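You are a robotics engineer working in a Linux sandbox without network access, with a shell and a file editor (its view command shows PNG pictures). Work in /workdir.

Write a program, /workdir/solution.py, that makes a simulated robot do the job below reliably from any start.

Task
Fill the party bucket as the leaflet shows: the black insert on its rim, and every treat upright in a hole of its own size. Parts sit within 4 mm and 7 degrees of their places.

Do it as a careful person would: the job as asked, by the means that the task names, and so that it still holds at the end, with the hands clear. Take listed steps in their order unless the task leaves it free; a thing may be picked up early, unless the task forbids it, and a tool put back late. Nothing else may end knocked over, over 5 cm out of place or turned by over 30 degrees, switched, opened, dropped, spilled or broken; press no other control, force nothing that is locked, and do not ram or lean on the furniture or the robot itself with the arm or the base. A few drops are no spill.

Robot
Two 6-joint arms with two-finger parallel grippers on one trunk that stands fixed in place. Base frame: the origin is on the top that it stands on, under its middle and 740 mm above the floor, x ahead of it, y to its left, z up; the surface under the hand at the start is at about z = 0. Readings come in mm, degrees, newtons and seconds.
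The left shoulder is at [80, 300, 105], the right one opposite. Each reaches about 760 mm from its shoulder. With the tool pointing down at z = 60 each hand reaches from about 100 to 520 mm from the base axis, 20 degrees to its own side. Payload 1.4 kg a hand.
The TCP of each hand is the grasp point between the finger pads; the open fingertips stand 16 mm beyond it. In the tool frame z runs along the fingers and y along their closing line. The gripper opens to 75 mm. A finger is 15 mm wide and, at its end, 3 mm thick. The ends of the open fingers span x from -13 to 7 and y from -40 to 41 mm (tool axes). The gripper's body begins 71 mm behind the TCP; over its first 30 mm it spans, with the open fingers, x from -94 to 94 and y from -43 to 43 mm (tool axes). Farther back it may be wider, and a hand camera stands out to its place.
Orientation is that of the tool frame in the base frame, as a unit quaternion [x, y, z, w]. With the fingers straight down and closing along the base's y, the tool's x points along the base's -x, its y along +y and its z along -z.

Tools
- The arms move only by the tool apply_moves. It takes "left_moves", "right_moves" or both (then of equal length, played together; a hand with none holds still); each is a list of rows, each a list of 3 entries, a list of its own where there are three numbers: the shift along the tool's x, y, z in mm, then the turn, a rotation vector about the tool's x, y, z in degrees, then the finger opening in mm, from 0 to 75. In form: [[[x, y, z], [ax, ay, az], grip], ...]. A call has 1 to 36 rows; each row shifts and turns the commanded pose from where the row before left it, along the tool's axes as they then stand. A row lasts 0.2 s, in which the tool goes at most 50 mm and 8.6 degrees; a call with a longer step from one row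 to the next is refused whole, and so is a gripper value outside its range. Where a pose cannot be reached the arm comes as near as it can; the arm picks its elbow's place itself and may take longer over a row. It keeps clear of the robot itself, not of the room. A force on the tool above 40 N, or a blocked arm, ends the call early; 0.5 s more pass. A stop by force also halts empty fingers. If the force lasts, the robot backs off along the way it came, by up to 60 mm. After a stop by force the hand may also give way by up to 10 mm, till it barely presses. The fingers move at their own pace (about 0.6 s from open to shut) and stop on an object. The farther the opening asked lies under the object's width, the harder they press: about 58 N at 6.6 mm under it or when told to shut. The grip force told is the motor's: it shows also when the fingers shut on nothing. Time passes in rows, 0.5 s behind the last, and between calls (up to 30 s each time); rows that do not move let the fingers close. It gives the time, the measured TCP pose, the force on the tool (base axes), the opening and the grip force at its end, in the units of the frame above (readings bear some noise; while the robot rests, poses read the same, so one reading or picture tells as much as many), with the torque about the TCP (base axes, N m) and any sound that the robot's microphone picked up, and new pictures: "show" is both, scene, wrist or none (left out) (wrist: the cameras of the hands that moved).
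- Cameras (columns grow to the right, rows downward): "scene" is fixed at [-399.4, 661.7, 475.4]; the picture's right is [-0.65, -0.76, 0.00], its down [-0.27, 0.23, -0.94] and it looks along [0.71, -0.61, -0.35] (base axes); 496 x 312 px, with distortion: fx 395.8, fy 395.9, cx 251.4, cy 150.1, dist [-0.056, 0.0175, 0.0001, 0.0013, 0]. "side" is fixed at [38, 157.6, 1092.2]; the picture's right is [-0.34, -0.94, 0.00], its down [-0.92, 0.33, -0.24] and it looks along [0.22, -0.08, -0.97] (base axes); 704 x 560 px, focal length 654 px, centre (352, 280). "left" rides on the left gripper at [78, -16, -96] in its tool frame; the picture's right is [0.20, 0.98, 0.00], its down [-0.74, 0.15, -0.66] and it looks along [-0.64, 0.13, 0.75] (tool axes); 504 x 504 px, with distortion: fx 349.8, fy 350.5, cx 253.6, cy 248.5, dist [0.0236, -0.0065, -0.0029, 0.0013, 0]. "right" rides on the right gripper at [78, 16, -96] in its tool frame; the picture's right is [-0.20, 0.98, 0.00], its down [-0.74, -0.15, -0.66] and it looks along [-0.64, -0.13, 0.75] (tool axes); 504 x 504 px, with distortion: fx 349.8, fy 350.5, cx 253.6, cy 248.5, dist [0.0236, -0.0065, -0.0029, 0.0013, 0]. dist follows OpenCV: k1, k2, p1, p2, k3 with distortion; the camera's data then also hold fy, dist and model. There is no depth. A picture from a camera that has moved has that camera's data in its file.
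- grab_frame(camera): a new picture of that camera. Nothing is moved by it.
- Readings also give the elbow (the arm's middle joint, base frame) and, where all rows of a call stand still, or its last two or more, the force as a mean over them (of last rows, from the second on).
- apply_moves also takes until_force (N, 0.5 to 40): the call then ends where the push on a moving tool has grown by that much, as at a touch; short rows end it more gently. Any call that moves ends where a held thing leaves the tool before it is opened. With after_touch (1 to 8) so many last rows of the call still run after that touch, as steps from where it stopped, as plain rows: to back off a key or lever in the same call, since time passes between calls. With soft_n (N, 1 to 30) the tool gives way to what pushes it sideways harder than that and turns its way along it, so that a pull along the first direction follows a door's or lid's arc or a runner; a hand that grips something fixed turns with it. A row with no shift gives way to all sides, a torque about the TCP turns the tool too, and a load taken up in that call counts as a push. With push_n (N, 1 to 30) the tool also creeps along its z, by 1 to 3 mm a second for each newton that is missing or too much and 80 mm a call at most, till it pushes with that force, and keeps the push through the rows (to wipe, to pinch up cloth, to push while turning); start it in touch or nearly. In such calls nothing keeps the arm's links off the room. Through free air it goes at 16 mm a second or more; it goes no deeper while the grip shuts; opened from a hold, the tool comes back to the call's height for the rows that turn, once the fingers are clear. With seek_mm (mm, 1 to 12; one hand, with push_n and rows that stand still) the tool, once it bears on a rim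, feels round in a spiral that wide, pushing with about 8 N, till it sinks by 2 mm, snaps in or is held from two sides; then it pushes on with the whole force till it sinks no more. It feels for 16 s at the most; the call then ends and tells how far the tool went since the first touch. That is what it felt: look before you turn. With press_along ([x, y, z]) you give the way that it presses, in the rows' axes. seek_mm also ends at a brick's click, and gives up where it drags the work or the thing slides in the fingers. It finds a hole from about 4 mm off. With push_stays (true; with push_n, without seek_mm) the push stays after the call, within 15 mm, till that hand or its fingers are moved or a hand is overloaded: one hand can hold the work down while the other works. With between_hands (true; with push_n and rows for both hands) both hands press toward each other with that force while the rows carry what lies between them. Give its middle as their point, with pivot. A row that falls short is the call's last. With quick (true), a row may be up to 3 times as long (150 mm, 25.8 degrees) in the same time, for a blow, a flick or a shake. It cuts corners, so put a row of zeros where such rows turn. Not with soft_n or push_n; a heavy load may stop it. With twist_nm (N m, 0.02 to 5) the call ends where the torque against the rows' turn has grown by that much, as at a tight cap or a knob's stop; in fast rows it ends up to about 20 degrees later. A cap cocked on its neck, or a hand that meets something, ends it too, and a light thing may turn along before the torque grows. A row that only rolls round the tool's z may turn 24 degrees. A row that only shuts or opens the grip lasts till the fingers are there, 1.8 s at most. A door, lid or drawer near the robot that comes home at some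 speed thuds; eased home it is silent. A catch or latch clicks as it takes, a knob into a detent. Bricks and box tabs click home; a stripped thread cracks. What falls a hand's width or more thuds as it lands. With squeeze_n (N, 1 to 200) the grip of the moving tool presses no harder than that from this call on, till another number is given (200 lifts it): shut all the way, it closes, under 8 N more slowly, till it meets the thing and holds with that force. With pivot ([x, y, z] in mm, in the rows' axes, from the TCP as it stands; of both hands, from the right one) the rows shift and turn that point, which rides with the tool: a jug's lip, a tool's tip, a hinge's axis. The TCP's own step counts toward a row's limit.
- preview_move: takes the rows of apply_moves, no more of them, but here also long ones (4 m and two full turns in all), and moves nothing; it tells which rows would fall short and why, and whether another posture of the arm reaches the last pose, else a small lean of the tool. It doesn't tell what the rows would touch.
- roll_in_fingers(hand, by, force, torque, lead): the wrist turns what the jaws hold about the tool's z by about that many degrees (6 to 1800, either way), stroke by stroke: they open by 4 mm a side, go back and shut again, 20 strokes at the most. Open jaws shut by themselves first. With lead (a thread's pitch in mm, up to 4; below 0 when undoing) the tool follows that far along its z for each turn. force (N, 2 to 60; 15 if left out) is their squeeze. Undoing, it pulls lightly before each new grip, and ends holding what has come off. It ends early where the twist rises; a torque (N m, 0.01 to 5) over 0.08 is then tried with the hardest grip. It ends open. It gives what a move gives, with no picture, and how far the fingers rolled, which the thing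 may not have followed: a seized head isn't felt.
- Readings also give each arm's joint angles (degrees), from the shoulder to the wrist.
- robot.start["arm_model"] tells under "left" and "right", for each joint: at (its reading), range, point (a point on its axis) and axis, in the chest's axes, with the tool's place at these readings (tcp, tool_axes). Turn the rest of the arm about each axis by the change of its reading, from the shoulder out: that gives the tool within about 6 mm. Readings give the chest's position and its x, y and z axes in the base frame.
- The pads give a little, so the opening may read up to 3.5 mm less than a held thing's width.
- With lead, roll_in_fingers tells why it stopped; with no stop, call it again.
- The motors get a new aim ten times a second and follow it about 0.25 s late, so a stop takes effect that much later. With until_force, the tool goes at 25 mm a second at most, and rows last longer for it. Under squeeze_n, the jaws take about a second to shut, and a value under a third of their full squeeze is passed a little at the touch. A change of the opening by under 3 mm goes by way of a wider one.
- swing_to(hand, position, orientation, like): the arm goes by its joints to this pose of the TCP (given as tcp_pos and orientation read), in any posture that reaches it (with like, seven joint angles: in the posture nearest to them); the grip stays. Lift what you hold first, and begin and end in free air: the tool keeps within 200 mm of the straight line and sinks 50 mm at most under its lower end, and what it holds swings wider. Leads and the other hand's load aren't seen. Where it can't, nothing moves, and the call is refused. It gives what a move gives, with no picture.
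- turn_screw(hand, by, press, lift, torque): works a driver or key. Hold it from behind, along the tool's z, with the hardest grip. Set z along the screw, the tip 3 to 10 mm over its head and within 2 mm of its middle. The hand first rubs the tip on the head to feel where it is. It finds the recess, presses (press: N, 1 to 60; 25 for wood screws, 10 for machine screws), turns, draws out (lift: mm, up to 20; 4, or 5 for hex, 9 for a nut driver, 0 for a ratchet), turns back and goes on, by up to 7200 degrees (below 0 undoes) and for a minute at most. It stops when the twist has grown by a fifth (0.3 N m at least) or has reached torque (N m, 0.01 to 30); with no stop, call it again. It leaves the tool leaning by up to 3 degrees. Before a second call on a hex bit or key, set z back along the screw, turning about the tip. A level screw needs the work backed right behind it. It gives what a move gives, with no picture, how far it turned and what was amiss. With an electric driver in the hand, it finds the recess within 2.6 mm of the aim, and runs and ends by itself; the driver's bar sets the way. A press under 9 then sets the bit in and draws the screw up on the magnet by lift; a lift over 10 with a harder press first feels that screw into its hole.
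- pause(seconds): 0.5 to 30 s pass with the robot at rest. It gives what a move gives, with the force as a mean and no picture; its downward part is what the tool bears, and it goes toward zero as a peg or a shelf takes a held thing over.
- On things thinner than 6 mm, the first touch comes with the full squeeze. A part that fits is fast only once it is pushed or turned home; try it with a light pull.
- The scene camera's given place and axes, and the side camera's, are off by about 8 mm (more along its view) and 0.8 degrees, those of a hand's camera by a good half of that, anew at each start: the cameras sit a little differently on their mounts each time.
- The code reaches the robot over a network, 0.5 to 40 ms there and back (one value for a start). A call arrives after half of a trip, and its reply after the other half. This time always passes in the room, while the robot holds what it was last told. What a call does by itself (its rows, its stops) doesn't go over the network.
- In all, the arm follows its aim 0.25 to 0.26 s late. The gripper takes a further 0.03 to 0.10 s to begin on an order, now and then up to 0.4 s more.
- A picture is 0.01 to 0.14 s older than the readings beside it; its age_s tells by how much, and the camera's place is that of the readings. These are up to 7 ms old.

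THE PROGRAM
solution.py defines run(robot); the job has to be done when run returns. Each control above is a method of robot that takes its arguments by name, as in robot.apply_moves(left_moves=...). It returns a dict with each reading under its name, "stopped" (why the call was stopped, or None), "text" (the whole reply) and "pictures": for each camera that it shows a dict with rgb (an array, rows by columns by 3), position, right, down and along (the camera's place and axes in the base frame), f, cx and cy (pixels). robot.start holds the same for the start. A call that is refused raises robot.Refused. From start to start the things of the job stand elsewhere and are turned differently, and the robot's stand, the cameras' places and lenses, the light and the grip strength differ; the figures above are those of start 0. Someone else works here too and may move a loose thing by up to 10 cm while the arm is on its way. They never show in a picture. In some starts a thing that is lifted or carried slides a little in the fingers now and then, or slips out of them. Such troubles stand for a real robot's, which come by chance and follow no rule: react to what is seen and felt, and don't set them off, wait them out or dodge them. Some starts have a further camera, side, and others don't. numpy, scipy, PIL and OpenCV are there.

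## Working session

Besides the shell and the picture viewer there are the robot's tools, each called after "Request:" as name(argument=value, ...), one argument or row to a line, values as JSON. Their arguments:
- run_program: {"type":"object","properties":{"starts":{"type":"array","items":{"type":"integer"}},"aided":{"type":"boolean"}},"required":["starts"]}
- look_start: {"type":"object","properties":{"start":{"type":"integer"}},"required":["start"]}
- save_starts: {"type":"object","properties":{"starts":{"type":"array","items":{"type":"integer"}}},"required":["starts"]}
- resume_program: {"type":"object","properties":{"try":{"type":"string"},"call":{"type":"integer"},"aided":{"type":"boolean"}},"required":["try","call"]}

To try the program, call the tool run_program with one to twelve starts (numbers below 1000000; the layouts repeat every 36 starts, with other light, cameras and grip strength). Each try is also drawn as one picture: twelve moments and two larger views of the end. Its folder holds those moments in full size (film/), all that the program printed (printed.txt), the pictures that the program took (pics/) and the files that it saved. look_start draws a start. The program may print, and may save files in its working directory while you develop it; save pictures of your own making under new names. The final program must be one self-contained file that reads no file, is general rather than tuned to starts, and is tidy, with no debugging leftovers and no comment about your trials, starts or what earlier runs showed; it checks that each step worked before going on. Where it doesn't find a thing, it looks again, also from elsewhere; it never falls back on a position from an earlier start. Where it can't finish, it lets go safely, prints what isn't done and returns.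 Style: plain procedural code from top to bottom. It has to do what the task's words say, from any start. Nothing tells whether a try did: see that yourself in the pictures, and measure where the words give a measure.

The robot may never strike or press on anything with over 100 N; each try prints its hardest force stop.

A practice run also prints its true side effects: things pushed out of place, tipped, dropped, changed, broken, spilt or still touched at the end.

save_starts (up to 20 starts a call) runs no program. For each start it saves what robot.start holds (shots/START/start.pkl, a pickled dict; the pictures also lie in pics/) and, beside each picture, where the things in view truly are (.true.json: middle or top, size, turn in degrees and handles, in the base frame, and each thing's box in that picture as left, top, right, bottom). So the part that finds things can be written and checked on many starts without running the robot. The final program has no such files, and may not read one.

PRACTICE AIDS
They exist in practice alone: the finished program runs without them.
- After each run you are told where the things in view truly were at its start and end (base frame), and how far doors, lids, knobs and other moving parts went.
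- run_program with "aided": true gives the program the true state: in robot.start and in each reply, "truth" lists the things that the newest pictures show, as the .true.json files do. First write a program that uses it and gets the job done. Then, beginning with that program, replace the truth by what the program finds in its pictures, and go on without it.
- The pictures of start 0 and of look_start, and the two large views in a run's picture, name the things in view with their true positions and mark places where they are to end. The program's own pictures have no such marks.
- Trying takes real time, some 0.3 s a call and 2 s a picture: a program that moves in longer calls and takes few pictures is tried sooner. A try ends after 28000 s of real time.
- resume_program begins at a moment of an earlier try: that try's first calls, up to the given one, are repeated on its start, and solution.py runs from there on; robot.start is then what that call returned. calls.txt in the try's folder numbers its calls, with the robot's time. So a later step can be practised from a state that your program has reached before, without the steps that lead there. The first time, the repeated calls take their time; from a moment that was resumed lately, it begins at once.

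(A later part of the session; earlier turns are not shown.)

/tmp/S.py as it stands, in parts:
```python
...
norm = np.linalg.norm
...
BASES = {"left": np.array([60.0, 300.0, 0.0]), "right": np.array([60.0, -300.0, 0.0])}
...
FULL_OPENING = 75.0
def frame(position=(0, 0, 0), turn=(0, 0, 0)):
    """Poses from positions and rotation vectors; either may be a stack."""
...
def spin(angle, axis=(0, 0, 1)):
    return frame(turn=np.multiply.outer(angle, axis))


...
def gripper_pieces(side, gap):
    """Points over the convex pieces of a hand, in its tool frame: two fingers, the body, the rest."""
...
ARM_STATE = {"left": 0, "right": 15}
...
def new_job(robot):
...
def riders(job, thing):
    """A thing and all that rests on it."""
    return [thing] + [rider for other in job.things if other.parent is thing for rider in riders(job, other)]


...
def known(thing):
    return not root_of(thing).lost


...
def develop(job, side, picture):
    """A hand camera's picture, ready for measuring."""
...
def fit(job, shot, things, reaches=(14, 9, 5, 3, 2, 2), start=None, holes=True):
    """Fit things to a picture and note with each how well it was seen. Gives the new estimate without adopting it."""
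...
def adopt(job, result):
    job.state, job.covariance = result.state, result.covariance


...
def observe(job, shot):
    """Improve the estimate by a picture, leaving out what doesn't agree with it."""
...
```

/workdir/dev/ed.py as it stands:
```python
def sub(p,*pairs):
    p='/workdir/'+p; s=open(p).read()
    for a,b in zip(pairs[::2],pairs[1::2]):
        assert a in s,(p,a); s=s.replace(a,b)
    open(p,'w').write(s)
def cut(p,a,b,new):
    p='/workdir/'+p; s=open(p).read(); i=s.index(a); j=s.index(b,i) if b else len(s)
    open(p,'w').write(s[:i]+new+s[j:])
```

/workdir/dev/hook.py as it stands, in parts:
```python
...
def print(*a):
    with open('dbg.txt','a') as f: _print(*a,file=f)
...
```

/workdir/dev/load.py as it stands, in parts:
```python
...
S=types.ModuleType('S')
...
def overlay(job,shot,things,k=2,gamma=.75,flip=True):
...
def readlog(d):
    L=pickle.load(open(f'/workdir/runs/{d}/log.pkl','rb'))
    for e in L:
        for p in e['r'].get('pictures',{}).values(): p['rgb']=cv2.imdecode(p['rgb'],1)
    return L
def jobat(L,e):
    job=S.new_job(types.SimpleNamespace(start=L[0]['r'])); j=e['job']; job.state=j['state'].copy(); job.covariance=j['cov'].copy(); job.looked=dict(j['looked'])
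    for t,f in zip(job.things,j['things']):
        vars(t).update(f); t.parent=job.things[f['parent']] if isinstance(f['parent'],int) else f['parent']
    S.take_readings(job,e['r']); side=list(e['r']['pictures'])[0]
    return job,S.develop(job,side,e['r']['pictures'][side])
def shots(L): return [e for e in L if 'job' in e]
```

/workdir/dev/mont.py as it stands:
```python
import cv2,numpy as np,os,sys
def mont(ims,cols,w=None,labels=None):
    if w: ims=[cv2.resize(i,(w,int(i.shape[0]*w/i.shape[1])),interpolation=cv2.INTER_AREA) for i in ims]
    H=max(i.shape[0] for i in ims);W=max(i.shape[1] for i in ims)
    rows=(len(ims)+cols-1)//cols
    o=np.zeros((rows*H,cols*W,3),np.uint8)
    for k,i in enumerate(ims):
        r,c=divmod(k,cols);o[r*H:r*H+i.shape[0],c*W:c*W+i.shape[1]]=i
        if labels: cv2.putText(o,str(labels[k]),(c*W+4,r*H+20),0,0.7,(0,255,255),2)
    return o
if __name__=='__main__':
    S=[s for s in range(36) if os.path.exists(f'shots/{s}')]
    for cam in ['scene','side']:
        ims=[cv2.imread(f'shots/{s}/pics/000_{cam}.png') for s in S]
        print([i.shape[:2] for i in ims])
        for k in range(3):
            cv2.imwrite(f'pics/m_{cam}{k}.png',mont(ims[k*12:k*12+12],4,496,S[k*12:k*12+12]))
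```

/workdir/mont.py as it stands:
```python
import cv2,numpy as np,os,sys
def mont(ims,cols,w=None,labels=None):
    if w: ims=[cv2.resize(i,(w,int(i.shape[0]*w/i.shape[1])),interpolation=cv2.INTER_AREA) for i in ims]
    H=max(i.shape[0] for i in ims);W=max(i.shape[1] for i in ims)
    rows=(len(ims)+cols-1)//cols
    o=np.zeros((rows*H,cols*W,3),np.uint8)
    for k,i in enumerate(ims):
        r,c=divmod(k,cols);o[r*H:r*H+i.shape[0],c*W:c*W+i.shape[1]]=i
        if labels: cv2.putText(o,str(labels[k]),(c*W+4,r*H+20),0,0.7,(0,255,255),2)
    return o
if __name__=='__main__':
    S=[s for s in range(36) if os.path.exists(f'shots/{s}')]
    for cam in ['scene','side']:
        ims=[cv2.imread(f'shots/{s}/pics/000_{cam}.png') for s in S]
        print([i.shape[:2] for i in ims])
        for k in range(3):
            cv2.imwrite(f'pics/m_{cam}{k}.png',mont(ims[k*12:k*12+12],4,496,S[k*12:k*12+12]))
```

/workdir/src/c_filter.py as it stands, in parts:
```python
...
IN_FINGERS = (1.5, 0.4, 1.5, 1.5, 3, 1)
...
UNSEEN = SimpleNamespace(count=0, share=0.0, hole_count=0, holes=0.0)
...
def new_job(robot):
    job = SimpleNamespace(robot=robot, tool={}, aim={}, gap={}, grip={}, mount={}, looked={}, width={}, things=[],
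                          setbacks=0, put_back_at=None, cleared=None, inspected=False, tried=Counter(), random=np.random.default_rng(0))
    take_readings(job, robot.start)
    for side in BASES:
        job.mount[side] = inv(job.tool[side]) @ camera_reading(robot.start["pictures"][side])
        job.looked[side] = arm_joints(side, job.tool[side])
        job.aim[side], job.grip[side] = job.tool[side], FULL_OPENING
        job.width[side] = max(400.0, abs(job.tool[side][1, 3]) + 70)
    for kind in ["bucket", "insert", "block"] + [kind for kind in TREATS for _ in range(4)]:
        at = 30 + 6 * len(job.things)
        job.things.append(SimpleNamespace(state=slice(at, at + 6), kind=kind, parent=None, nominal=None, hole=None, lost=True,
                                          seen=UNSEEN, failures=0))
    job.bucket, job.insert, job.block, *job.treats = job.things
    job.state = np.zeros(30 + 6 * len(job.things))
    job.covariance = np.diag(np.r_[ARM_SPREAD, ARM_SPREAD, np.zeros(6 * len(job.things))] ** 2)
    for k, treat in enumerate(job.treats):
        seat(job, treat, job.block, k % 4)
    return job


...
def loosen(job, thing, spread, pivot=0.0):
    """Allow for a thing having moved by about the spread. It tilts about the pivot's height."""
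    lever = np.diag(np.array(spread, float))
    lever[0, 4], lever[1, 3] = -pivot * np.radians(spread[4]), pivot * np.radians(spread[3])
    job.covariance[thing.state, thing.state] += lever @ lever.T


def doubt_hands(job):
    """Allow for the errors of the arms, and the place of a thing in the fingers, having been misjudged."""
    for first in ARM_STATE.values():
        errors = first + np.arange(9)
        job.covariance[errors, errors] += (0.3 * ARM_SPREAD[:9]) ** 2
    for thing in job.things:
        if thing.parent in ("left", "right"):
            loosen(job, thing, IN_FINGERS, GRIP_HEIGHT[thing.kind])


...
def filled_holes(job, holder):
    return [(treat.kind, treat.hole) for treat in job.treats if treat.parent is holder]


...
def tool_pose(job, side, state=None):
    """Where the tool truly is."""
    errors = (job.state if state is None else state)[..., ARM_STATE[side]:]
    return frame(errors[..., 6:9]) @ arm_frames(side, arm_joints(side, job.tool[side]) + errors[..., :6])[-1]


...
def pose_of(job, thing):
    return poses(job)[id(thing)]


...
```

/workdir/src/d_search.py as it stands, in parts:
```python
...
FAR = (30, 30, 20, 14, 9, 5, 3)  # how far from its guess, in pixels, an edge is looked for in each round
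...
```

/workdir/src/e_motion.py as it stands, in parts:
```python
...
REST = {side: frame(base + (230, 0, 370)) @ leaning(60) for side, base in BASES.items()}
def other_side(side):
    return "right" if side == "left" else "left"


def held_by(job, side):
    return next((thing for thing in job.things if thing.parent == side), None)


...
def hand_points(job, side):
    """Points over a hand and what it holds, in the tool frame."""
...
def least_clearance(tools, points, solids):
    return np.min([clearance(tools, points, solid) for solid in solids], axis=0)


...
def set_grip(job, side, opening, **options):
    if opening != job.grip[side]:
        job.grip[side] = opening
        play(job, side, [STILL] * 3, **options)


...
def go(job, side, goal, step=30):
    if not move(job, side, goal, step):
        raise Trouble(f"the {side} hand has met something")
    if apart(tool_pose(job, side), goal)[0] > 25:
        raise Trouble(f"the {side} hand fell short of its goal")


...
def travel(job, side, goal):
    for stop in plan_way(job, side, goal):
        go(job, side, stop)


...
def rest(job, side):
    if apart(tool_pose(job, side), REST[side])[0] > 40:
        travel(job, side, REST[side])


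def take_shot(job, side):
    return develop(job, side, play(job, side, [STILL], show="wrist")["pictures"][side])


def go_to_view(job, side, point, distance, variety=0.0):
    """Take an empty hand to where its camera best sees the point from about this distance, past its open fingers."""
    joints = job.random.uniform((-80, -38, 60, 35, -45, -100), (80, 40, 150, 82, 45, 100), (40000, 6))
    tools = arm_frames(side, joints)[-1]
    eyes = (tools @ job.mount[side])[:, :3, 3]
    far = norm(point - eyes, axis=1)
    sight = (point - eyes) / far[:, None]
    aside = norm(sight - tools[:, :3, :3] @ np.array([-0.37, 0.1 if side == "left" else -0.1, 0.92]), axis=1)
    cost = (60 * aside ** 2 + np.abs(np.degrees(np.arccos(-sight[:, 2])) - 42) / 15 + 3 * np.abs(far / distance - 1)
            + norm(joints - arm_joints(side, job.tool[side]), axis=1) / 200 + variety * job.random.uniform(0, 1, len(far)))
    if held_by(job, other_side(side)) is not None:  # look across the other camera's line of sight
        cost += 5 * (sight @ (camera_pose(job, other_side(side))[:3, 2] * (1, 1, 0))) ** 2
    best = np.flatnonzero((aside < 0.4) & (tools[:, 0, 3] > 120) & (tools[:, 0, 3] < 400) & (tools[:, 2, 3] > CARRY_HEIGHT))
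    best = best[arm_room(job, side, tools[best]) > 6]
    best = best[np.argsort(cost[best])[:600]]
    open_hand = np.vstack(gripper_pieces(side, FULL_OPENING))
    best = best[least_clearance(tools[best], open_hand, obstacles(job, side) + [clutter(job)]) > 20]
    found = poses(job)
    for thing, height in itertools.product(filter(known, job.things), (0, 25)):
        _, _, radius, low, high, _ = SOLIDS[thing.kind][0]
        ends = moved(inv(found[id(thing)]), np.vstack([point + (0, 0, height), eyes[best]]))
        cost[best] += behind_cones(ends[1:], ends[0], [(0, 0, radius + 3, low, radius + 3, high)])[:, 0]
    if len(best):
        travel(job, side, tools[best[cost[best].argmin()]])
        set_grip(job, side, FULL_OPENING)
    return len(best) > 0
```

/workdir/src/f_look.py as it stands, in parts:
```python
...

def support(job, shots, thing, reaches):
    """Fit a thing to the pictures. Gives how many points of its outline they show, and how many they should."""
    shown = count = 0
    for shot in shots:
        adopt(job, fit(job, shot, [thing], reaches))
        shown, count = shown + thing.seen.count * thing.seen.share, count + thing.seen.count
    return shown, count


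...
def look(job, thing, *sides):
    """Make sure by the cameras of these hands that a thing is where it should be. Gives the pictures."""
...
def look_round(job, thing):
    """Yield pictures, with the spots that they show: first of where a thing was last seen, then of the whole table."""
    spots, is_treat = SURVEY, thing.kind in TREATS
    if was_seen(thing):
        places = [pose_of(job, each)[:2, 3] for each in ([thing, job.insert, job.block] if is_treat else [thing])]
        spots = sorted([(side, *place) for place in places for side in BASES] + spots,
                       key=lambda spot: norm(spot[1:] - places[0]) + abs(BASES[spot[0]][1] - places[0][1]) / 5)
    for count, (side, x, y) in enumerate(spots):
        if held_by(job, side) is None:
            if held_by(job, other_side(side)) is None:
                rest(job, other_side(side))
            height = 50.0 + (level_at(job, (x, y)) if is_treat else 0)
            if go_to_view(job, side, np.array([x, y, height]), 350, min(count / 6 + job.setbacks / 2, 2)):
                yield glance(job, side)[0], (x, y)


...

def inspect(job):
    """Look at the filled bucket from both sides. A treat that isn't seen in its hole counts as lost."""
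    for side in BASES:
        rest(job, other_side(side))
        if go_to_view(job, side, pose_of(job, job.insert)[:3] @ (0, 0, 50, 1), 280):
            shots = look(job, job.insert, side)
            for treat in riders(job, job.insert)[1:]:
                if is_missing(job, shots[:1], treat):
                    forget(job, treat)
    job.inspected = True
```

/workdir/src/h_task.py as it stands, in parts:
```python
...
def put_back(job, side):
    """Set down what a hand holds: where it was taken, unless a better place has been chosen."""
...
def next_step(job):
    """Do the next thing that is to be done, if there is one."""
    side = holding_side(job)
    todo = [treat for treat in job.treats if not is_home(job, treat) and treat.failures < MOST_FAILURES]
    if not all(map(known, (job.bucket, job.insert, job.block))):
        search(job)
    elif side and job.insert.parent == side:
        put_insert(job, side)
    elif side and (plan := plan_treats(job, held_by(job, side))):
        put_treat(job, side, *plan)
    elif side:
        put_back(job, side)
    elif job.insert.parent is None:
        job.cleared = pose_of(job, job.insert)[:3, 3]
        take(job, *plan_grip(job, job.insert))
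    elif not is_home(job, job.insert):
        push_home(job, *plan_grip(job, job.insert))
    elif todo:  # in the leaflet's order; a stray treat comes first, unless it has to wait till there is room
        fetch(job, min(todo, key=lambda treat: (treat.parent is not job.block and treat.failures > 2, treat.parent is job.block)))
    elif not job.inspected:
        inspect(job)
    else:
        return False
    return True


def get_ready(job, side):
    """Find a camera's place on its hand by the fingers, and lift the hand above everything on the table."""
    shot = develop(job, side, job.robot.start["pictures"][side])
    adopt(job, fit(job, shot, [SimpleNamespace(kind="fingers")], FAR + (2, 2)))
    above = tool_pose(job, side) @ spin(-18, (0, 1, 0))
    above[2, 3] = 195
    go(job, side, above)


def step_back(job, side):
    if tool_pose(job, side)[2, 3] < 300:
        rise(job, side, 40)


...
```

```bash
cd /workdir/dev; cat ../src/d_search.py; grep -h "fit fin" ../runs/02*/dbg.txt | awk '{print $4}' | cut -d: -f2 | sort | uniq -c
```

```text
# ---------------------------------------------------------------- searching a picture

FAR = (30, 30, 20, 14, 9, 5, 3)  # how far from its guess, in pixels, an edge is looked for in each round
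CELL, TILE = 5, 20  # the search grid's step in mm, and the cells that share one outline


def contrast(shot, to_camera, kind, pose, shifts=np.zeros((1, 3))):
    """How well the picture shows such a thing at the pose moved by each shift, from -1 to 1."""
    pose = to_camera @ pose
    if pose[2, 3] < 60 or norm(pose[:2, 3]) > pose[2, 3] + 100:
        return np.zeros(len(shifts))
    edges = edges_of(shot, [part for part in SHAPES[kind] if part.hole is None], pose, 10)
    edges = only(edges, edges.colours.any(1))
    step = pixels_and_normals(shot, edges, pose)[1] * (5 if kind in TREATS else 11) * shot.lens["f"] / norm(pose[:3, 3])
    pixels = project(shot, moved(pose, edges.points) + (shifts @ to_camera[:3, :3].T)[:, None])
    fall = ((sample(shot.soft, pixels - step) - sample(shot.soft, pixels + step)) * edges.colours).sum(-1)
    shown = in_picture(shot, pixels) & (sample(shot.hidden, pixels) == 0)
    return (np.clip(fall / 0.3, -1, 1) * shown).sum(1) / max(len(edges.points), 1)


def contrast_map(shot, to_camera, kind, pose, corner, tiles):
    """The contrast over a square grid of places on the table, indexed by x and y."""
    steps = CELL * (np.arange(TILE) - TILE // 2)
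    shifts = np.stack(np.meshgrid(steps, steps, [0], indexing="ij"), -1).reshape(-1, 3)
    middles = CELL * (TILE * np.arange(tiles) + TILE // 2)
    return np.block([[contrast(shot, to_camera, kind, frame((corner[0] + x, corner[1] + y, 0)) @ pose, shifts).reshape(TILE, TILE)
                      for y in middles] for x in middles])


def best_places(scores, turns, corner, count):
    """The best distinct poses, with their scores, from one map for each of the turns."""
    scores, places = np.array(scores), []
    for _ in range(count):
        k, i, j = np.unravel_index(scores.argmax(), scores.shape)
        places.append((scores[k, i, j], frame((corner[0] + CELL * i, corner[1] + CELL * j, 0)) @ turns[k]))
        scores[apart(turns[k], turns)[1] < 14, max(i - 5, 0):i + 6, max(j - 5, 0):j + 6] = -1
    return places


def guesses(job, shot, thing, centre, tiles):
    """Where the bucket, the insert or the block may stand near the centre, the likeliest first."""
    to_camera, corner = inv(camera_pose(job, shot.side)), np.asarray(centre)[:2] - CELL * TILE * tiles / 2
    if thing is job.block:
        treats = riders(job, thing)[1:]
        maps = {kind: np.pad(contrast_map(shot, to_camera, kind, frame((0, 0, BLOCK_FLOOR)), corner, tiles), 30)
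                for kind in {treat.kind for treat in treats}}
        turns, size = spin(np.arange(0, 360, 3.0)), TILE * tiles
        scores = np.zeros((len(turns), size, size))
        for treat in treats:
            for k, (i, j) in enumerate(np.rint((turns @ treat.nominal)[:, :2, 3] / CELL).astype(int) + 30):
                scores[k] += maps[treat.kind][i:i + size, j:j + size] / len(treats)
        places = [((score + contrast(shot, to_camera, "block", pose)[0]) / 2, pose)
                  for score, pose in best_places(scores, turns, corner, 40)]
    else:
        parts = [(thing.kind, np.eye(4))]
        if job.insert.parent is thing:
            parts.append(("insert", job.insert.nominal))
        scores = np.mean([contrast_map(shot, to_camera, kind, pose, corner, tiles) for kind, pose in parts], axis=0)
        places = best_places([scores], spin([0.0]), corner, 3)
    return [pose for score, pose in sorted(places, key=lambda place: -place[0])[:3] if score > 0.15]


def best_turn(job, shot, state):
    """The turn of the insert, but for quarter turns, at which its holes and its treats agree best with the picture."""
    to_camera, pose = inv(camera_pose(job, shot.side, state)), poses(job, state)[id(job.insert)]
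    treats = riders(job, job.insert)[1:]
    turns, scores = np.arange(0, 360 if treats else 90, 2.0), []
    for turned in pose @ spin(turns):
        edges = edges_of(shot, SHAPES["insert"], to_camera @ turned, 4)
        edges = only(edges, edges.is_hole)
        pixels, normals = pixels_and_normals(shot, edges, to_camera @ turned)
        inside, outside = sample(shot.logs, np.stack([pixels - 2.5 * normals, pixels + 2.5 * normals]))
        shown = in_picture(shot, pixels) & (sample(shot.hidden, pixels[None])[0] == 0)
        score = (np.clip((outside - inside).mean(1) / 0.2, -1, 1) * shown).sum() / max(len(shown), 1)
        scores.append(score + sum(contrast(shot, to_camera, treat.kind, turned @ treat.nominal)[0] for treat in treats) / 4)
    return turns[np.argmax(scores)]


def snapshot(job):
    return job.state.copy(), job.covariance.copy(), [dict(vars(thing)) for thing in job.things]


def restore(job, saved):
    job.state, job.covariance = saved[0].copy(), saved[1].copy()
    for thing, fields in zip(job.things, saved[2]):
        vars(thing).update(fields)


def keep_best(job, finds):
    """Restore the best of several (worth, snapshot) pairs."""
    restore(job, max(finds, key=lambda find: find[0])[1])


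def agrees(things):
    """Whether the latest fit showed the things, taken together, where it put them."""
    counts = np.array([thing.seen.count * (3 if thing.kind in TREATS else 1) for thing in things])
    share = np.average([thing.seen.share for thing in things], weights=[thing.seen.count + 1e-6 for thing in things])
    holes = [thing.seen.holes for thing in things if thing.kind == "insert" and thing.seen.hole_count > 40]
    return counts.sum() > 60 and share > (0.4 if things[0].kind in TREATS else 0.55) and min(holes, default=1) > 0.4


def evidence(things):
    """How much the latest fit speaks for the things being there."""
    return sum(thing.seen.count * (thing.seen.share - 0.5) for thing in things)


def locate(job, shot, thing, centre, tiles):
    """Search a picture for the bucket, the insert or the block, and keep the best that is found."""
    saved, things, finds = snapshot(job), riders(job, thing), []
    before = pose_of(job, thing) if was_seen(thing) else None
    for guess in guesses(job, shot, thing, centre, tiles):
        assume(job, thing, None, guess, ON_TABLE)
        start = fit(job, shot, [each for each in things if each.kind not in TREATS or thing is job.block], FAR, holes=False).state
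        place = poses(job, start)[id(thing)]
        place = frame(place[:3, 3] * (1, 1, 0), turn_of(place) * (0, 0, 1))
        if thing is job.block:
            turns = np.array([0, 180])
        else:
            turns = best_turn(job, shot, start) + np.arange(0, 360, 90) if job.insert in things else np.zeros(1)
        start[thing.state] = 0
        for pose in place @ spin(turns):
            assume(job, thing, None, pose, ON_TABLE)
            result = fit(job, shot, things, start=start)
            if agrees(things) and result.surprise < 8:
                adopt(job, result)
                finds.append((evidence(things) - (0 if before is None else apart(before, pose)[1] / 6), snapshot(job)))
            restore(job, saved)
        if finds:
            keep_best(job, finds)
            across = moved(pose_of(job, thing), SHAPES[thing.kind][0].points)[:, 1]
            job.width = {"left": max(job.width["left"], across.max()), "right": max(job.width["right"], -across.min())}
            return True
    return False


def locate_on_rim(job, shot):
    """Search a picture for the insert where it may have fallen into its place."""
    saved = snapshot(job)
    assume(job, job.insert, job.bucket, frame((0, 0, INSERT_SEAT)), ON_RIM)
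    if not (locate(job, shot, job.bucket, pose_of(job, job.bucket)[:3, 3], 2) and agrees([job.insert])):
        restore(job, saved)


def lying_guesses(job, shot, treat, centre):
    """Where a treat may lie or stand on the table, the block or the insert, as poses of its coloured part's middle."""
    to_camera, kind, places = inv(camera_pose(job, shot.side)), TREATS[treat.kind], []
    shot = SimpleNamespace(**{**vars(shot), "hidden": shot.hidden.copy()})
    for other in filter(known, job.treats):
        for part in SHAPES[other.kind] if other.kind == treat.kind else ():
            points = moved(to_camera @ pose_of(job, other), part.points)
            if points[:, 2].min() > 5:
                hide(shot, points)
    stable = frame((0, 0, GRIP_WIDTH[treat.kind] / 2), (0, 90 - kind.slope, 0))[None]
    if treat.kind != "lollipop":  # a tube looks different from each direction, and may land on its foot
        stable = np.vstack([spin(np.arange(0, 360, 15.0)) @ stable, frame([(0, 0, kind.middle)])])
    for middle, tiles in ((centre, 5), (pose_of(job, job.block)[:2, 3], 3), (pose_of(job, job.insert)[:2, 3], 2)):
        level, corner = level_at(job, middle) * (tiles < 5), np.asarray(middle) - CELL * TILE * tiles / 2
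        poses_here = raised(stable, level)
        scores = [contrast_map(shot, to_camera, treat.kind, pose @ frame((0, 0, -kind.middle)), corner, tiles) for pose in poses_here]
        places += [(score, pose) for score, pose in best_places(scores, poses_here, corner, 6) if level_at(job, pose[:, 3]) == level]
    return [pose for score, pose in sorted(places, key=lambda place: -place[0])[:4] if score > 0.2]


def best_direction(job, shot, treat, pose):
    """The pose of a lying treat, turned about the middle of its coloured part till its whole outline fits best."""
    to_camera, pivot = inv(camera_pose(job, shot.side)), frame(pose[:3] @ (0, 0, TREATS[treat.kind].middle, 1))
    turned, scores = pivot @ spin(np.arange(0, 360, 5.0)) @ inv(pivot) @ pose, []
    for seen_as in to_camera @ turned:
        edges = edges_of(shot, SHAPES[treat.kind], seen_as, 4)
        pixels = project(shot, moved(seen_as, edges.points))
        shown = in_picture(shot, pixels) & (sample(shot.hidden, pixels[None])[0] == 0)
        scores.append((measure(shot, edges, seen_as, 4)[1] * shown).mean())
    return turned[np.argmax(scores)]


def locate_treat(job, shot, treat, centre):
    """Search a picture for a dropped treat, in the free holes and lying about, and keep the best that is found."""
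    saved, finds = snapshot(job), []

    def weigh(reaches):
        result = fit(job, shot, [treat], reaches)
        if treat.seen.count > 25 and treat.seen.share > 0.6 and result.surprise < 5:
            adopt(job, result)
            finds.append((evidence([treat]) * (1 if treat.hole is None else 1.3), snapshot(job)))
        restore(job, saved)

    for holder, number in itertools.product((job.insert, job.block), range(4)):
        if (treat.kind, number) not in filled_holes(job, holder):
            seat(job, treat, holder, number, LET_GO)
            weigh((9, 5, 3, 2, 2))
    for guess in lying_guesses(job, shot, treat, centre):
        assume(job, treat, None, guess @ frame((0, 0, -TREATS[treat.kind].middle)), LYING, TREATS[treat.kind].middle)
        pose = poses(job, fit(job, shot, [treat], (9, 5, 3)).state)[id(treat)]
        assume(job, treat, None, best_direction(job, shot, treat, pose), LYING, TREATS[treat.kind].middle)
        weigh((9, 5, 3, 2, 2))
    if finds:
        keep_best(job, finds)


def catch(job, shot, things):
    """Try many states that the filter allows, for things that aren't seen near their expected place."""
    states = job.random.multivariate_normal(job.state, 2 * job.covariance, 600, check_valid="ignore", method="eigh")
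    camera, expected, drawn = camera_pose(job, shot.side), poses(job), poses(job, states)
    back = camera @ inv(camera_pose(job, shot.side, states))
    scores = sum(contrast(shot, inv(camera), thing.kind, expected[id(thing)], (back @ drawn[id(thing)] - expected[id(thing)])[:, :3, 3])
                 for thing in things)
    result = fit(job, shot, things, FAR[1:] + (2, 2), states[scores.argmax()])
    if agrees(things) and result.surprise < 8:
        adopt(job, result)
    else:
        fit(job, shot, things, (2,))


def observe(job, shot):
    """Improve the estimate by a picture, leaving out what doesn't agree with it."""
    for thing in filter(known, job.things):
        if thing.parent in ("left", "right"):
            loosen(job, thing, CREEP, GRIP_HEIGHT[thing.kind])
        else:
            loosen(job, thing, WOBBLE if thing.kind in TREATS else DRIFT)
    groups = [riders(job, thing) for thing in filter(known, job.things) if thing is root_of(thing)]
    trusted, doubted = groups, []
    while trusted:
        result = fit(job, shot, sum(trusted, []))
        wrong = [group for group in trusted if any(thing.seen.count for thing in group) and not agrees(group)]
        if not wrong:
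            adopt(job, result)
            break
        trusted, doubted = [group for group in trusted if not any(group is each for each in wrong)], doubted + wrong
    for group in doubted:
        if group[0].parent != shot.side and sum(thing.seen.count for thing in group) > 20:
            catch(job, shot, group)
      1 0.51
      1 0.67
      2 0.69
      2 0.72
      3 0.74
      1 0.75
      1 0.76
      1 0.77
      2 0.78
      1 0.79
      2 0.80
      2 0.81
      3 0.82
      3 0.83
      4 0.84
      1 0.85
      4 0.86
      2 0.88
      1 0.89
      2 0.90
      4 0.91
      2 0.92
      2 0.93
      5 0.94
      8 0.96
      9 0.97
     12 0.98
     35 0.99
```

```bash
cd /workdir/dev; cat load.py; grep -H "fit fin" ../runs/02*/dbg.txt | awk '{split($5,a,":"); if (a[2]<0.8) print}' | sed 's/.workdir.runs.//'; grep -H "fit fin" ../runs/02*/dbg.txt | awk '{print $1,$3,$5,$6}' | sort -t: -k3 | head -0
```

```text
import sys,glob,types; sys.path.insert(0,'/workdir/dev')
import numpy as np, cv2, pickle
np.set_printoptions(precision=2,suppress=True,linewidth=190)
from mont import mont
S=types.ModuleType('S')
SRC=''.join(open(f).read() for f in sorted(glob.glob('/workdir/src/*.py')))
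open('/tmp/S.py','w').write(SRC)
exec(compile(SRC,'/tmp/S.py','exec'),S.__dict__)
def overlay(job,shot,things,k=2,gamma=.75,flip=True):
    im=cv2.resize(cv2.cvtColor(shot.lens['rgb'],cv2.COLOR_RGB2BGR),None,fx=k,fy=k,interpolation=cv2.INTER_CUBIC); im=(255*(im/255.)**gamma).astype(np.uint8)
    f=S.poses(job); C=S.inv(f[shot.side]@S.mount_pose(job,shot.side)); sa={a:C@b for a,b in f.items()}
    for t in things:
        if isinstance(t,str): e=S.finger_edges(job,shot); T=sa[shot.side]
        elif S.known(t): e=S.visible_edges(job,shot,t,sa); T=sa[id(t)]
        else: continue
        if len(e.points)==0: continue
        o,st=S.measure(shot,e,T,2); u=S.project(shot,S.moved(T,e.points))
        for p,a,b in zip(u,o,st): cv2.circle(im,(int(round((p[0]+.5)*k-.5)),int(round((p[1]+.5)*k-.5))),1,(0,255,0) if b and abs(a)<1.3 else (0,0,255) if b else (255,128,0),-1)
    return cv2.rotate(im,cv2.ROTATE_180) if flip else im
def agree(r,T): return ' '.join(f'{t.kind[:3]}{t.seen.count}:{t.seen.share:.2f}'+(f'/{t.seen.holes:.2f}' if t.seen.holes else '') for t in T if t.seen.count)+f' s={r.surprise:.1f}'
def readlog(d):
    L=pickle.load(open(f'/workdir/runs/{d}/log.pkl','rb'))
    for e in L:
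        for p in e['r'].get('pictures',{}).values(): p['rgb']=cv2.imdecode(p['rgb'],1)
    return L
def jobat(L,e):
    job=S.new_job(types.SimpleNamespace(start=L[0]['r'])); j=e['job']; job.state=j['state'].copy(); job.covariance=j['cov'].copy(); job.looked=dict(j['looked'])
    for t,f in zip(job.things,j['things']):
        vars(t).update(f); t.parent=job.things[f['parent']] if isinstance(f['parent'],int) else f['parent']
    S.take_readings(job,e['r']); side=list(e['r']['pictures'])[0]
    return job,S.develop(job,side,e['r']['pictures'][side])
def shots(L): return [e for e in L if 'job' in e]
../runs/020_start47/dbg.txt:  [0] l fit fin141:0.77 s=2.4
../runs/020_start49/dbg.txt:  [0] l fit fin140:0.69 s=1.2
../runs/020_start52/dbg.txt:  [0] l fit fin140:0.79 s=2.0
../runs/020_start55/dbg.txt:  [0] l fit fin140:0.78 s=1.4
../runs/020_start60/dbg.txt:  [0] l fit fin140:0.74 s=1.8
../runs/021_start49/dbg.txt:  [0] l fit fin140:0.69 s=1.2
../runs/021_start62/dbg.txt:  [0] l fit fin140:0.74 s=2.1
../runs/021_start64/dbg.txt:  [0] l fit fin141:0.74 s=1.8
../runs/023_start106/dbg.txt:  [0] l fit fin141:0.75 s=1.5
../runs/023_start118/dbg.txt:  [0] l fit fin140:0.78 s=2.4
../runs/023_start119/dbg.txt:  [0] l fit fin140:0.72 s=1.3
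../runs/023_start121/dbg.txt:  [0] l fit fin141:0.67 s=1.7
../runs/024_start154/dbg.txt:  [0] l fit fin140:0.76 s=2.6
../runs/025_start155/dbg.txt:  [0] l fit fin140:0.72 s=2.4
../runs/025_start157/dbg.txt:  [0] l fit fin140:0.51 s=2.3
```

View /workdir/runs/025_start157/film.png

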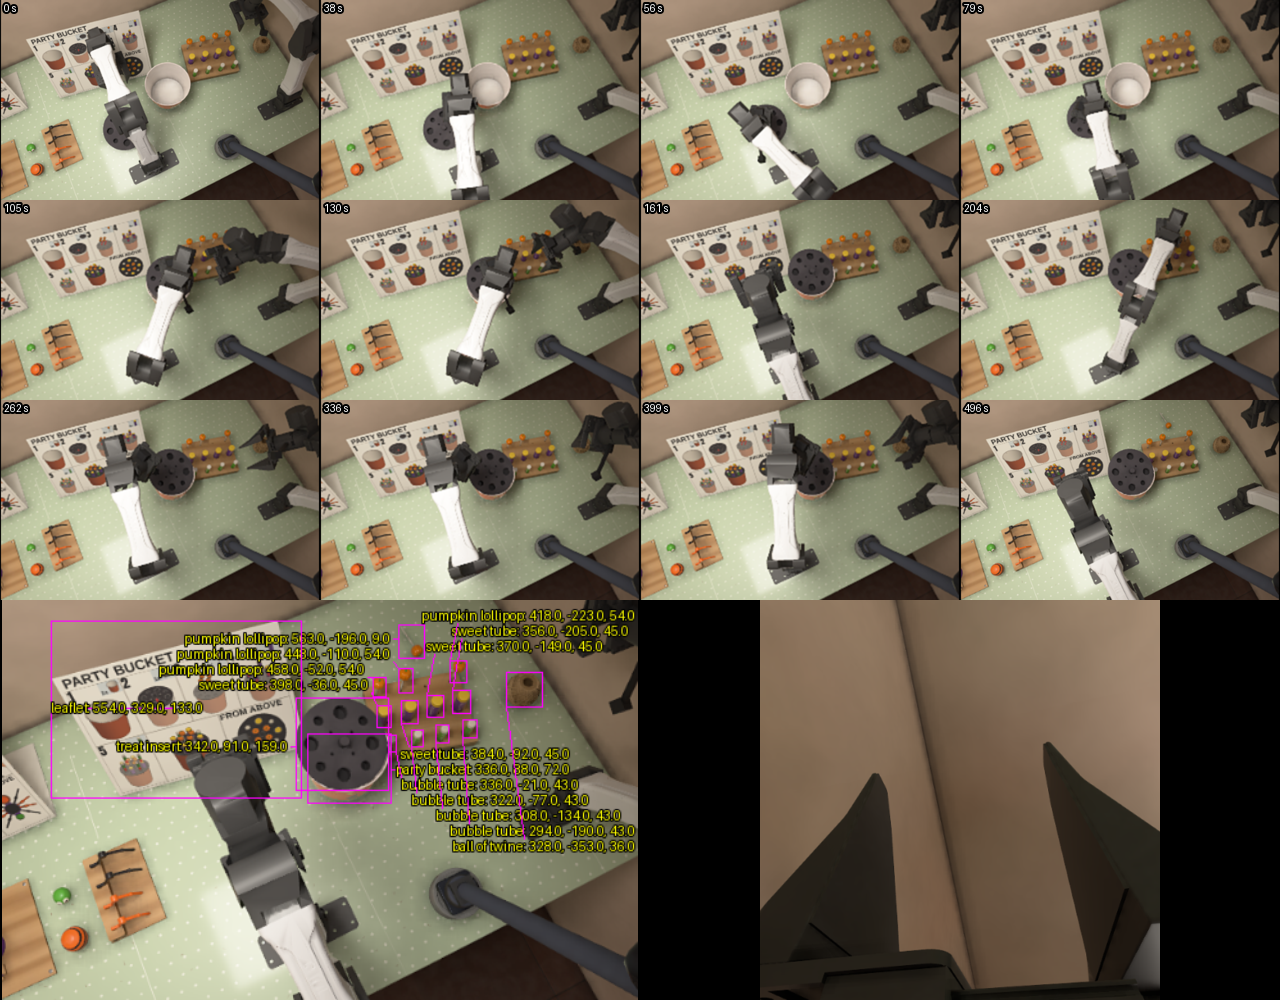

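```bash
cd /workdir/dev; cat > fg.py <<'E'
# fg.py run... : finger fit at the start
from load import *
ims=[]
for run in sys.argv[1:]:
    L=pickle.load(open(f'/workdir/runs/{run}/log.pkl','rb')); r=L[0]['r']
    for p in r['pictures'].values(): p['rgb']=cv2.imdecode(p['rgb'],1)
    job=S.new_job(types.SimpleNamespace(start=r))
    side='left'; sh=S.develop(job,side,r['pictures'][side]); t=types.SimpleNamespace(kind='fingers')
    S.adopt(job,S.fit(job,sh,[t],S.FAR+(2,2))); print(run,t.seen.share,job.state[9:15])
    ims.append(overlay(job,sh,['f'],1.9))
cv2.imwrite('/tmp/v.png',mont(ims,2,None,sys.argv[1:]))
E
python3 fg.py 025_start157 023_start121
```

```text
025_start157 0.5142857142857142 [  2.88   1.35 -10.42  -0.12   0.36   0.02]
023_start121 0.6737588652482269 [ 0.96 -0.79 -5.23 -0.02  0.21  0.52]
```

View /tmp/v.png

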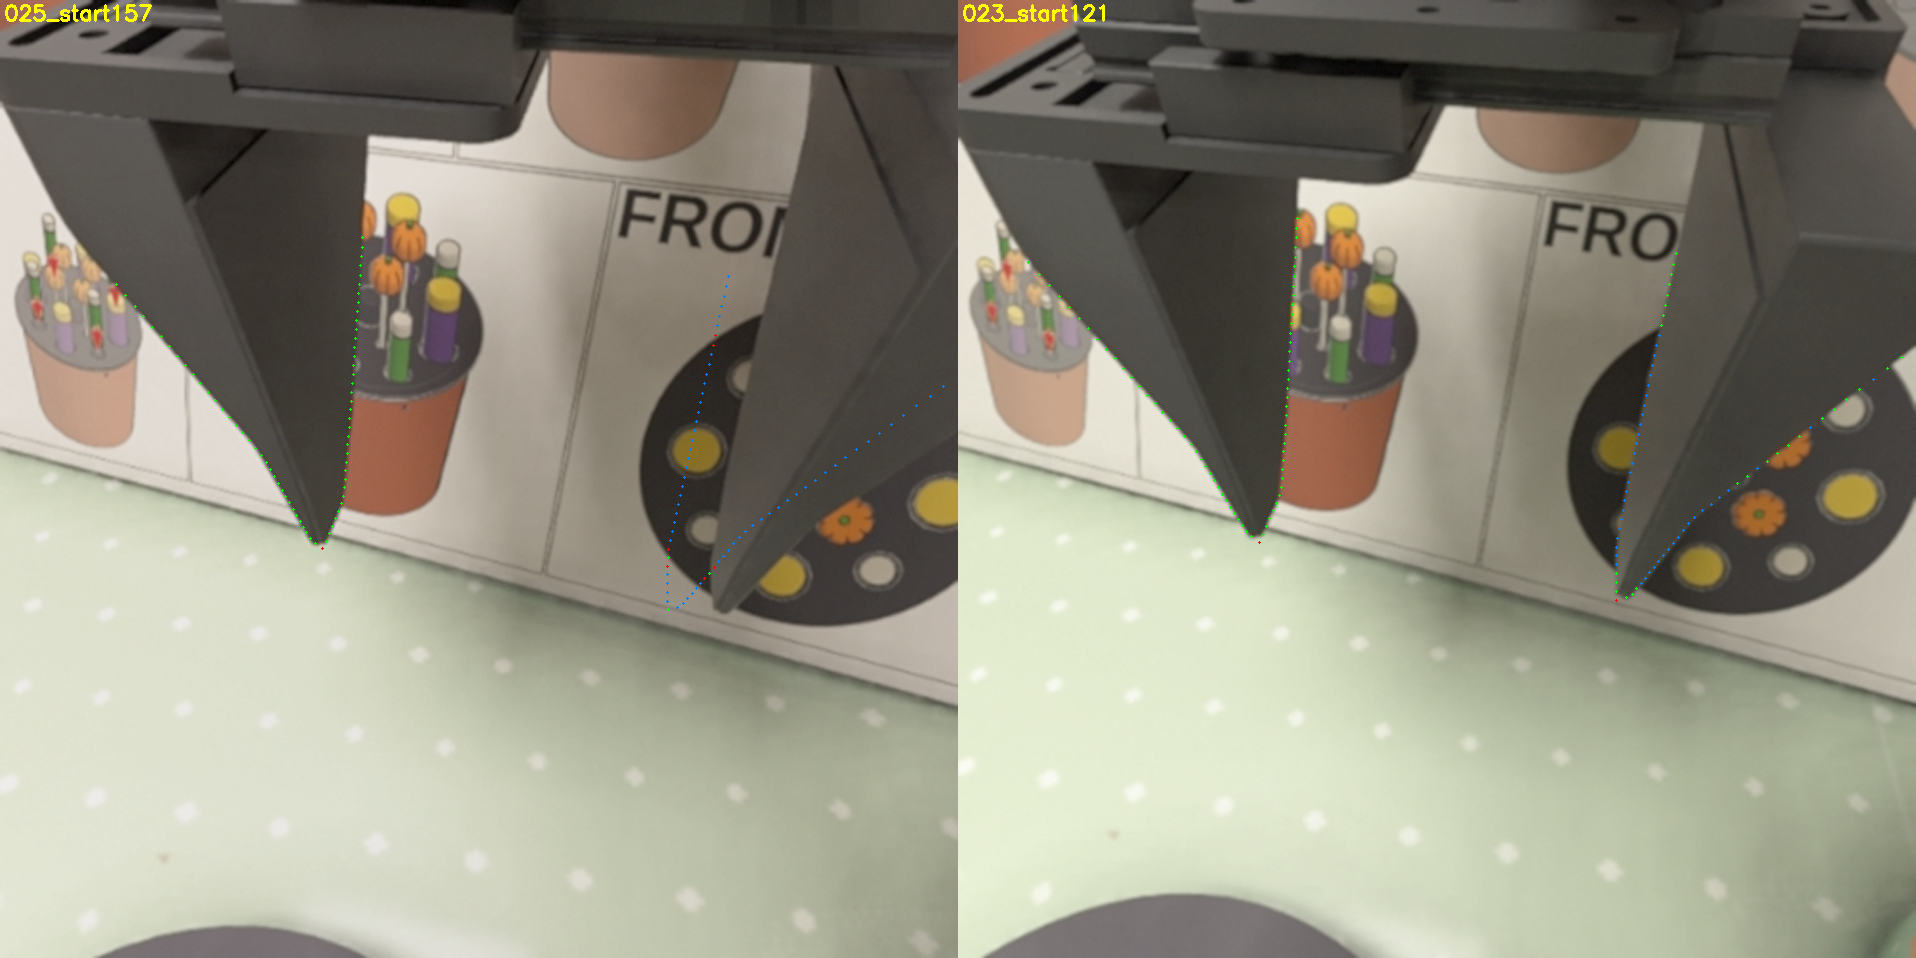

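```bash
cd /workdir/dev; export OMP_NUM_THREADS=1 OPENBLAS_NUM_THREADS=1; cat > fg2.py <<'E'
from load import *
import os,time
seen=set(); t0=time.time()
for d in sorted(glob.glob('/workdir/runs/02*_start*')):
    n=d.split('start')[-1]
    if n in seen or not os.path.exists(d+'/log.pkl'): continue
    seen.add(n); r=pickle.load(open(d+'/log.pkl','rb'))[0]['r']
    for p in r['pictures'].values(): p['rgb']=cv2.imdecode(p['rgb'],1)
    job=S.new_job(types.SimpleNamespace(start=r))
    for side,a in S.ARM_STATE.items():
        sh=S.develop(job,side,r['pictures'][side]); t=types.SimpleNamespace(kind='fingers'); out=[]
        for st in [job.state,*job.random.multivariate_normal(job.state,job.covariance,10,check_valid='ignore',method='eigh')]:
            res=S.fit(job,sh,[t],S.FAR+(2,2),st); out.append((t.seen.share,res.state[a+9:a+15],res.surprise))
        b=max(out,key=lambda o:o[0]); k=sum(np.linalg.norm(o[1][:3]-b[1][:3])<.5 for o in out)
        if k<10 or b[0]<.7: print(n,side,f'{out[0][0]:.2f} best {b[0]:.2f} s={b[2]:.1f} hits {k}',b[1],out[0][1][:3]-b[1][:3])
print(len(seen),time.time()-t0)
E
python3 fg2.py
```

```text
47 left 0.77 best 0.77 s=2.4 hits 8 [ 1.    2.86 11.21  0.04  0.03 -0.31] [0. 0. 0.]
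49 left 0.69 best 0.69 s=1.2 hits 4 [-0.18  1.36  4.59 -0.24  0.15 -0.05] [0. 0. 0.]
62 left 0.74 best 0.74 s=2.1 hits 9 [-2.89  0.14  6.83  0.49 -0.03 -0.31] [0. 0. 0.]
106 left 0.75 best 0.75 s=1.5 hits 6 [ 3.27  2.3   0.94 -0.04  0.18  0.22] [0. 0. 0.]
113 left 0.83 best 0.83 s=2.3 hits 7 [ 3.42  1.39  9.42 -0.26  0.11 -0.33] [0. 0. 0.]
121 left 0.67 best 0.67 s=1.7 hits 6 [ 0.96 -0.79 -5.23 -0.02  0.21  0.52] [0. 0. 0.]
123 right 0.88 best 0.88 s=2.0 hits 9 [-0.64  1.57  8.04 -0.37  0.02 -0.3 ] [0. 0. 0.]
146 left 0.81 best 0.81 s=1.9 hits 8 [ 4.09 -0.57  7.09 -0.08  0.2  -0.02] [0. 0. 0.]
157 left 0.51 best 0.54 s=1.9 hits 2 [ 3.89  1.36 -6.25  0.02  0.34  0.05] [-1.01 -0.01 -4.17]
159 right 0.91 best 0.91 s=2.2 hits 9 [-4.97 -0.66 -0.81  0.54 -0.25  0.18] [0. 0. 0.]
50 152.33668661117554
```

```bash
cd /workdir/dev; export OMP_NUM_THREADS=1 OPENBLAS_NUM_THREADS=1; cat > db.py <<'E'
# db.py runs : pictures that speak against a big thing on the table
from load import *
for run in sys.argv[1:]:
    L=readlog(run); out=[]
    for e in shots(L):
        job,sh=jobat(L,e)
        G=[S.riders(job,t) for t in (job.bucket,job.insert,job.block) if S.known(t) and t.parent is None]
        if not G: continue
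        S.observe(job,sh)
        for g in G:
            c=sum(t.seen.count for t in g)
            if c>=30:
                s=np.average([t.seen.share for t in g],weights=[t.seen.count+1e-6 for t in g])
                if s<.45: out.append(f"{e['n']}{sh.side[0]}:{g[0].kind[:3]}{c}:{s:.2f}")
    print(run,len(shots(L)),' '.join(out),flush=True)
E
(python3 db.py 025_start156 025_start155 025_start149 025_start159 > /tmp/a.txt &  python3 db.py 023_start106 023_start107 023_start113 023_start115 023_start118 > /tmp/b.txt; wait); cat /tmp/a.txt /tmp/b.txt
```

```text
025_start156 133 12r:ins401:0.03 17l:buc45:0.18 21r:ins401:0.01 25l:buc54:0.02 28r:ins412:0.01 32l:buc56:0.05 35r:ins377:0.00 42r:ins394:0.00 46l:buc45:0.00 72l:buc157:0.03
025_start155 160 43l:buc60:0.44 413l:blo34:0.29 452r:blo54:0.37 455r:blo54:0.37 462r:blo54:0.37 466r:blo55:0.38 490r:blo32:0.34 493r:blo32:0.25 498r:blo32:0.38 502r:blo32:0.34 511r:blo32:0.34
025_start149 147 128l:buc45:0.22 343r:blo31:0.26 346r:blo32:0.25 352r:blo32:0.25 356r:blo32:0.22 419l:blo39:0.36 425l:blo39:0.21 430l:blo39:0.21 434l:blo39:0.21
025_start159 148 135r:buc35:0.00
023_start106 184 127l:buc55:0.25 321r:blo53:0.36 475r:blo54:0.06 481r:blo46:0.26 504r:buc39:0.31 504r:blo48:0.00 527r:blo52:0.21
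023_start107 149 8r:buc39:0.00
023_start113 158 8r:buc36:0.28 302l:blo50:0.36 430r:blo32:0.22 442r:blo32:0.12
023_start115 151 
023_start118 164 8r:buc37:0.30
```

```bash
cd /workdir/dev; cat ed.py; cat > e1.py <<'E'
from ed import *
H,F,E,D,C='../src/h_task.py','../src/f_look.py','../src/e_motion.py','../src/d_search.py','../src/c_filter.py'
cut(H,'def get_ready(job, side):','def step_back','''def get_ready(job, side):
    """Lift a hand above everything on the table, and find its camera's place on it."""
    above = tool_pose(job, side) @ spin(-18, (0, 1, 0))
    above[2, 3] = 195
    go(job, side, above)
    find_camera(job, side)


''')
sub(F,'def support(job','''def find_camera(job, side):
    """Find a camera's place on its hand by the fingers, against other backgrounds till both show clearly."""
    fingers, finds = SimpleNamespace(kind="fingers"), []
    for turn in ((0, 0, 0), (0, 30, 0), (0, -20, 0), (0, 0, 45)):
        travel(job, side, REST[side] @ frame(turn=turn))
        result = fit(job, take_shot(job, side), [fingers], FAR + (2, 2))
        finds.append((fingers.seen.share, result))
        if fingers.seen.share > 0.85:
            break
    adopt(job, max(finds, key=lambda find: find[0])[1])


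def support(job''')
sub(F,'''        if held_by(job, side) is None:
            if held_by(job, other_side(side)) is None:
                rest(job, other_side(side))
            height''','''        if job.insert.parent != side:
            if job.insert.parent != other_side(side):
                rest(job, other_side(side))
            height''')
sub(F,'def inspect(job):','''def check(job, thing):
    """Make sure of a thing's place, with the nearer hand that gets a view of it."""
    place = pose_of(job, thing)[:3] @ (0, 0, 50, 1)
    thing.doubted = False
    for side in sorted(BASES, key=lambda side: norm(BASES[side] - place)):
        rest(job, other_side(side))
        if go_to_view(job, side, place, 350):
            look(job, thing, side)
            return


def inspect(job):''')
sub(E,'''    """Take an empty hand to where its camera best sees the point from about this distance, past its open fingers."""
''','''    """Take a hand to where its camera best sees the point from about this distance. Empty fingers open, to hide less."""
    empty = held_by(job, side) is None
''')
sub(E,'''    open_hand = np.vstack(gripper_pieces(side, FULL_OPENING))
    best = best[least_clearance(tools[best], open_hand,''','''    points = np.vstack(gripper_pieces(side, FULL_OPENING)) if empty else hand_points(job, side)
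    best = best[least_clearance(tools[best], points,''')
sub(E,'''        set_grip(job, side, FULL_OPENING)
    return len''','''        set_grip(job, side, FULL_OPENING if empty else 0)
    return len''')
sub(C,'''seen=UNSEEN, failures=0))''','''doubted=False, seen=UNSEEN, failures=0))''')
sub(C,'''def doubt_hands(job):
    """Allow for the errors of the arms, and the place of a thing in the fingers, having been misjudged."""
''','''def doubt(job):
    """Allow for the errors of the arms having been misjudged, and for things having moved on the table or in the fingers."""
''')
sub(C,'''    for thing in job.things:
        if thing.parent in ("left", "right"):
            loosen(job, thing, IN_FINGERS''','''    for thing in job.things:
        thing.doubted = True
        if thing.parent in ("left", "right"):
            loosen(job, thing, IN_FINGERS''')
sub(H,'doubt_hands(job)','doubt(job)')
sub(D,'''            adopt(job, result)
            break
        trusted,''','''            adopt(job, result)
            for group in filter(agrees, trusted):
                group[0].doubted = False
            break
        trusted,''')
sub(H,'''    elif side:
        put_back(job, side)
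''','''    elif side:
        put_back(job, side)
    elif doubted:
        check(job, doubted[0])
''')
sub(H,'''    if not all(map(known, (job.bucket''','''    doubted = [thing for thing in (job.bucket, job.insert, job.block)
               if thing.doubted and thing.parent is None and (thing is not job.block or filled_holes(job, thing))]
    if not all(map(known, (job.bucket''')
E
python3 e1.py; grep -n "ON_RIM\|locate_on_rim\|is_home" ../src/*.py
```

```text
def sub(p,*pairs):
    p='/workdir/'+p; s=open(p).read()
    for a,b in zip(pairs[::2],pairs[1::2]):
        assert a in s,(p,a); s=s.replace(a,b)
    open(p,'w').write(s)
def cut(p,a,b,new):
    p='/workdir/'+p; s=open(p).read(); i=s.index(a); j=s.index(b,i) if b else len(s)
    open(p,'w').write(s[:i]+new+s[j:])
../src/c_filter.py:10:ON_RIM = (1.5, 1.5, 2, 1, 1, 1)
../src/d_search.py:136:def locate_on_rim(job, shot):
../src/d_search.py:139:    assume(job, job.insert, job.bucket, frame((0, 0, INSERT_SEAT)), ON_RIM)
../src/f_look.py:108:                locate_on_rim(job, shot)
../src/h_task.py:63:    if not is_home(job, thing):
../src/h_task.py:169:    assume(job, insert, bucket, frame((0, 0, INSERT_SEAT), turn_of(seating()) * (0, 0, 1)), ON_RIM)
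../src/h_task.py:180:def is_home(job, thing):
../src/h_task.py:213:    todo = [treat for treat in job.treats if not is_home(job, treat) and treat.failures < MOST_FAILURES]
../src/h_task.py:225:    elif not is_home(job, job.insert):
../src/h_task.py:276:    undone = Counter(thing.kind for thing in [job.insert] + job.treats if not is_home(job, thing))Traceback (most recent call last):
  File "/workdir/dev/e1.py", line 3, in <module>
    cut(H,'def get_ready(job, side):','def step_back','''def get_ready(job, side):
    ~~~^^^^^^^^^^^^^^^^^^^^^^^^^^^^^^^^^^^^^^^^^^^^^^^^^^^^^^^^^^^^^^^^^^^^^^^^^^^
        """Lift a hand above everything on the table, and find its camera's place on it."""
        ^^^^^^^^^^^^^^^^^^^^^^^^^^^^^^^^^^^^^^^^^^^^^^^^^^^^^^^^^^^^^^^^^^^^^^^^^^^^^^^^^^^
    ...<5 lines>...
    
    
    ''')
    ^^^^
  File "/workdir/dev/ed.py", line 7, in cut
    p='/workdir/'+p; s=open(p).read(); i=s.index(a); j=s.index(b,i) if b else len(s)
                       ~~~~^^^
FileNotFoundError: [Errno 2] No such file or directory: '/workdir/../src/h_task.py'
```

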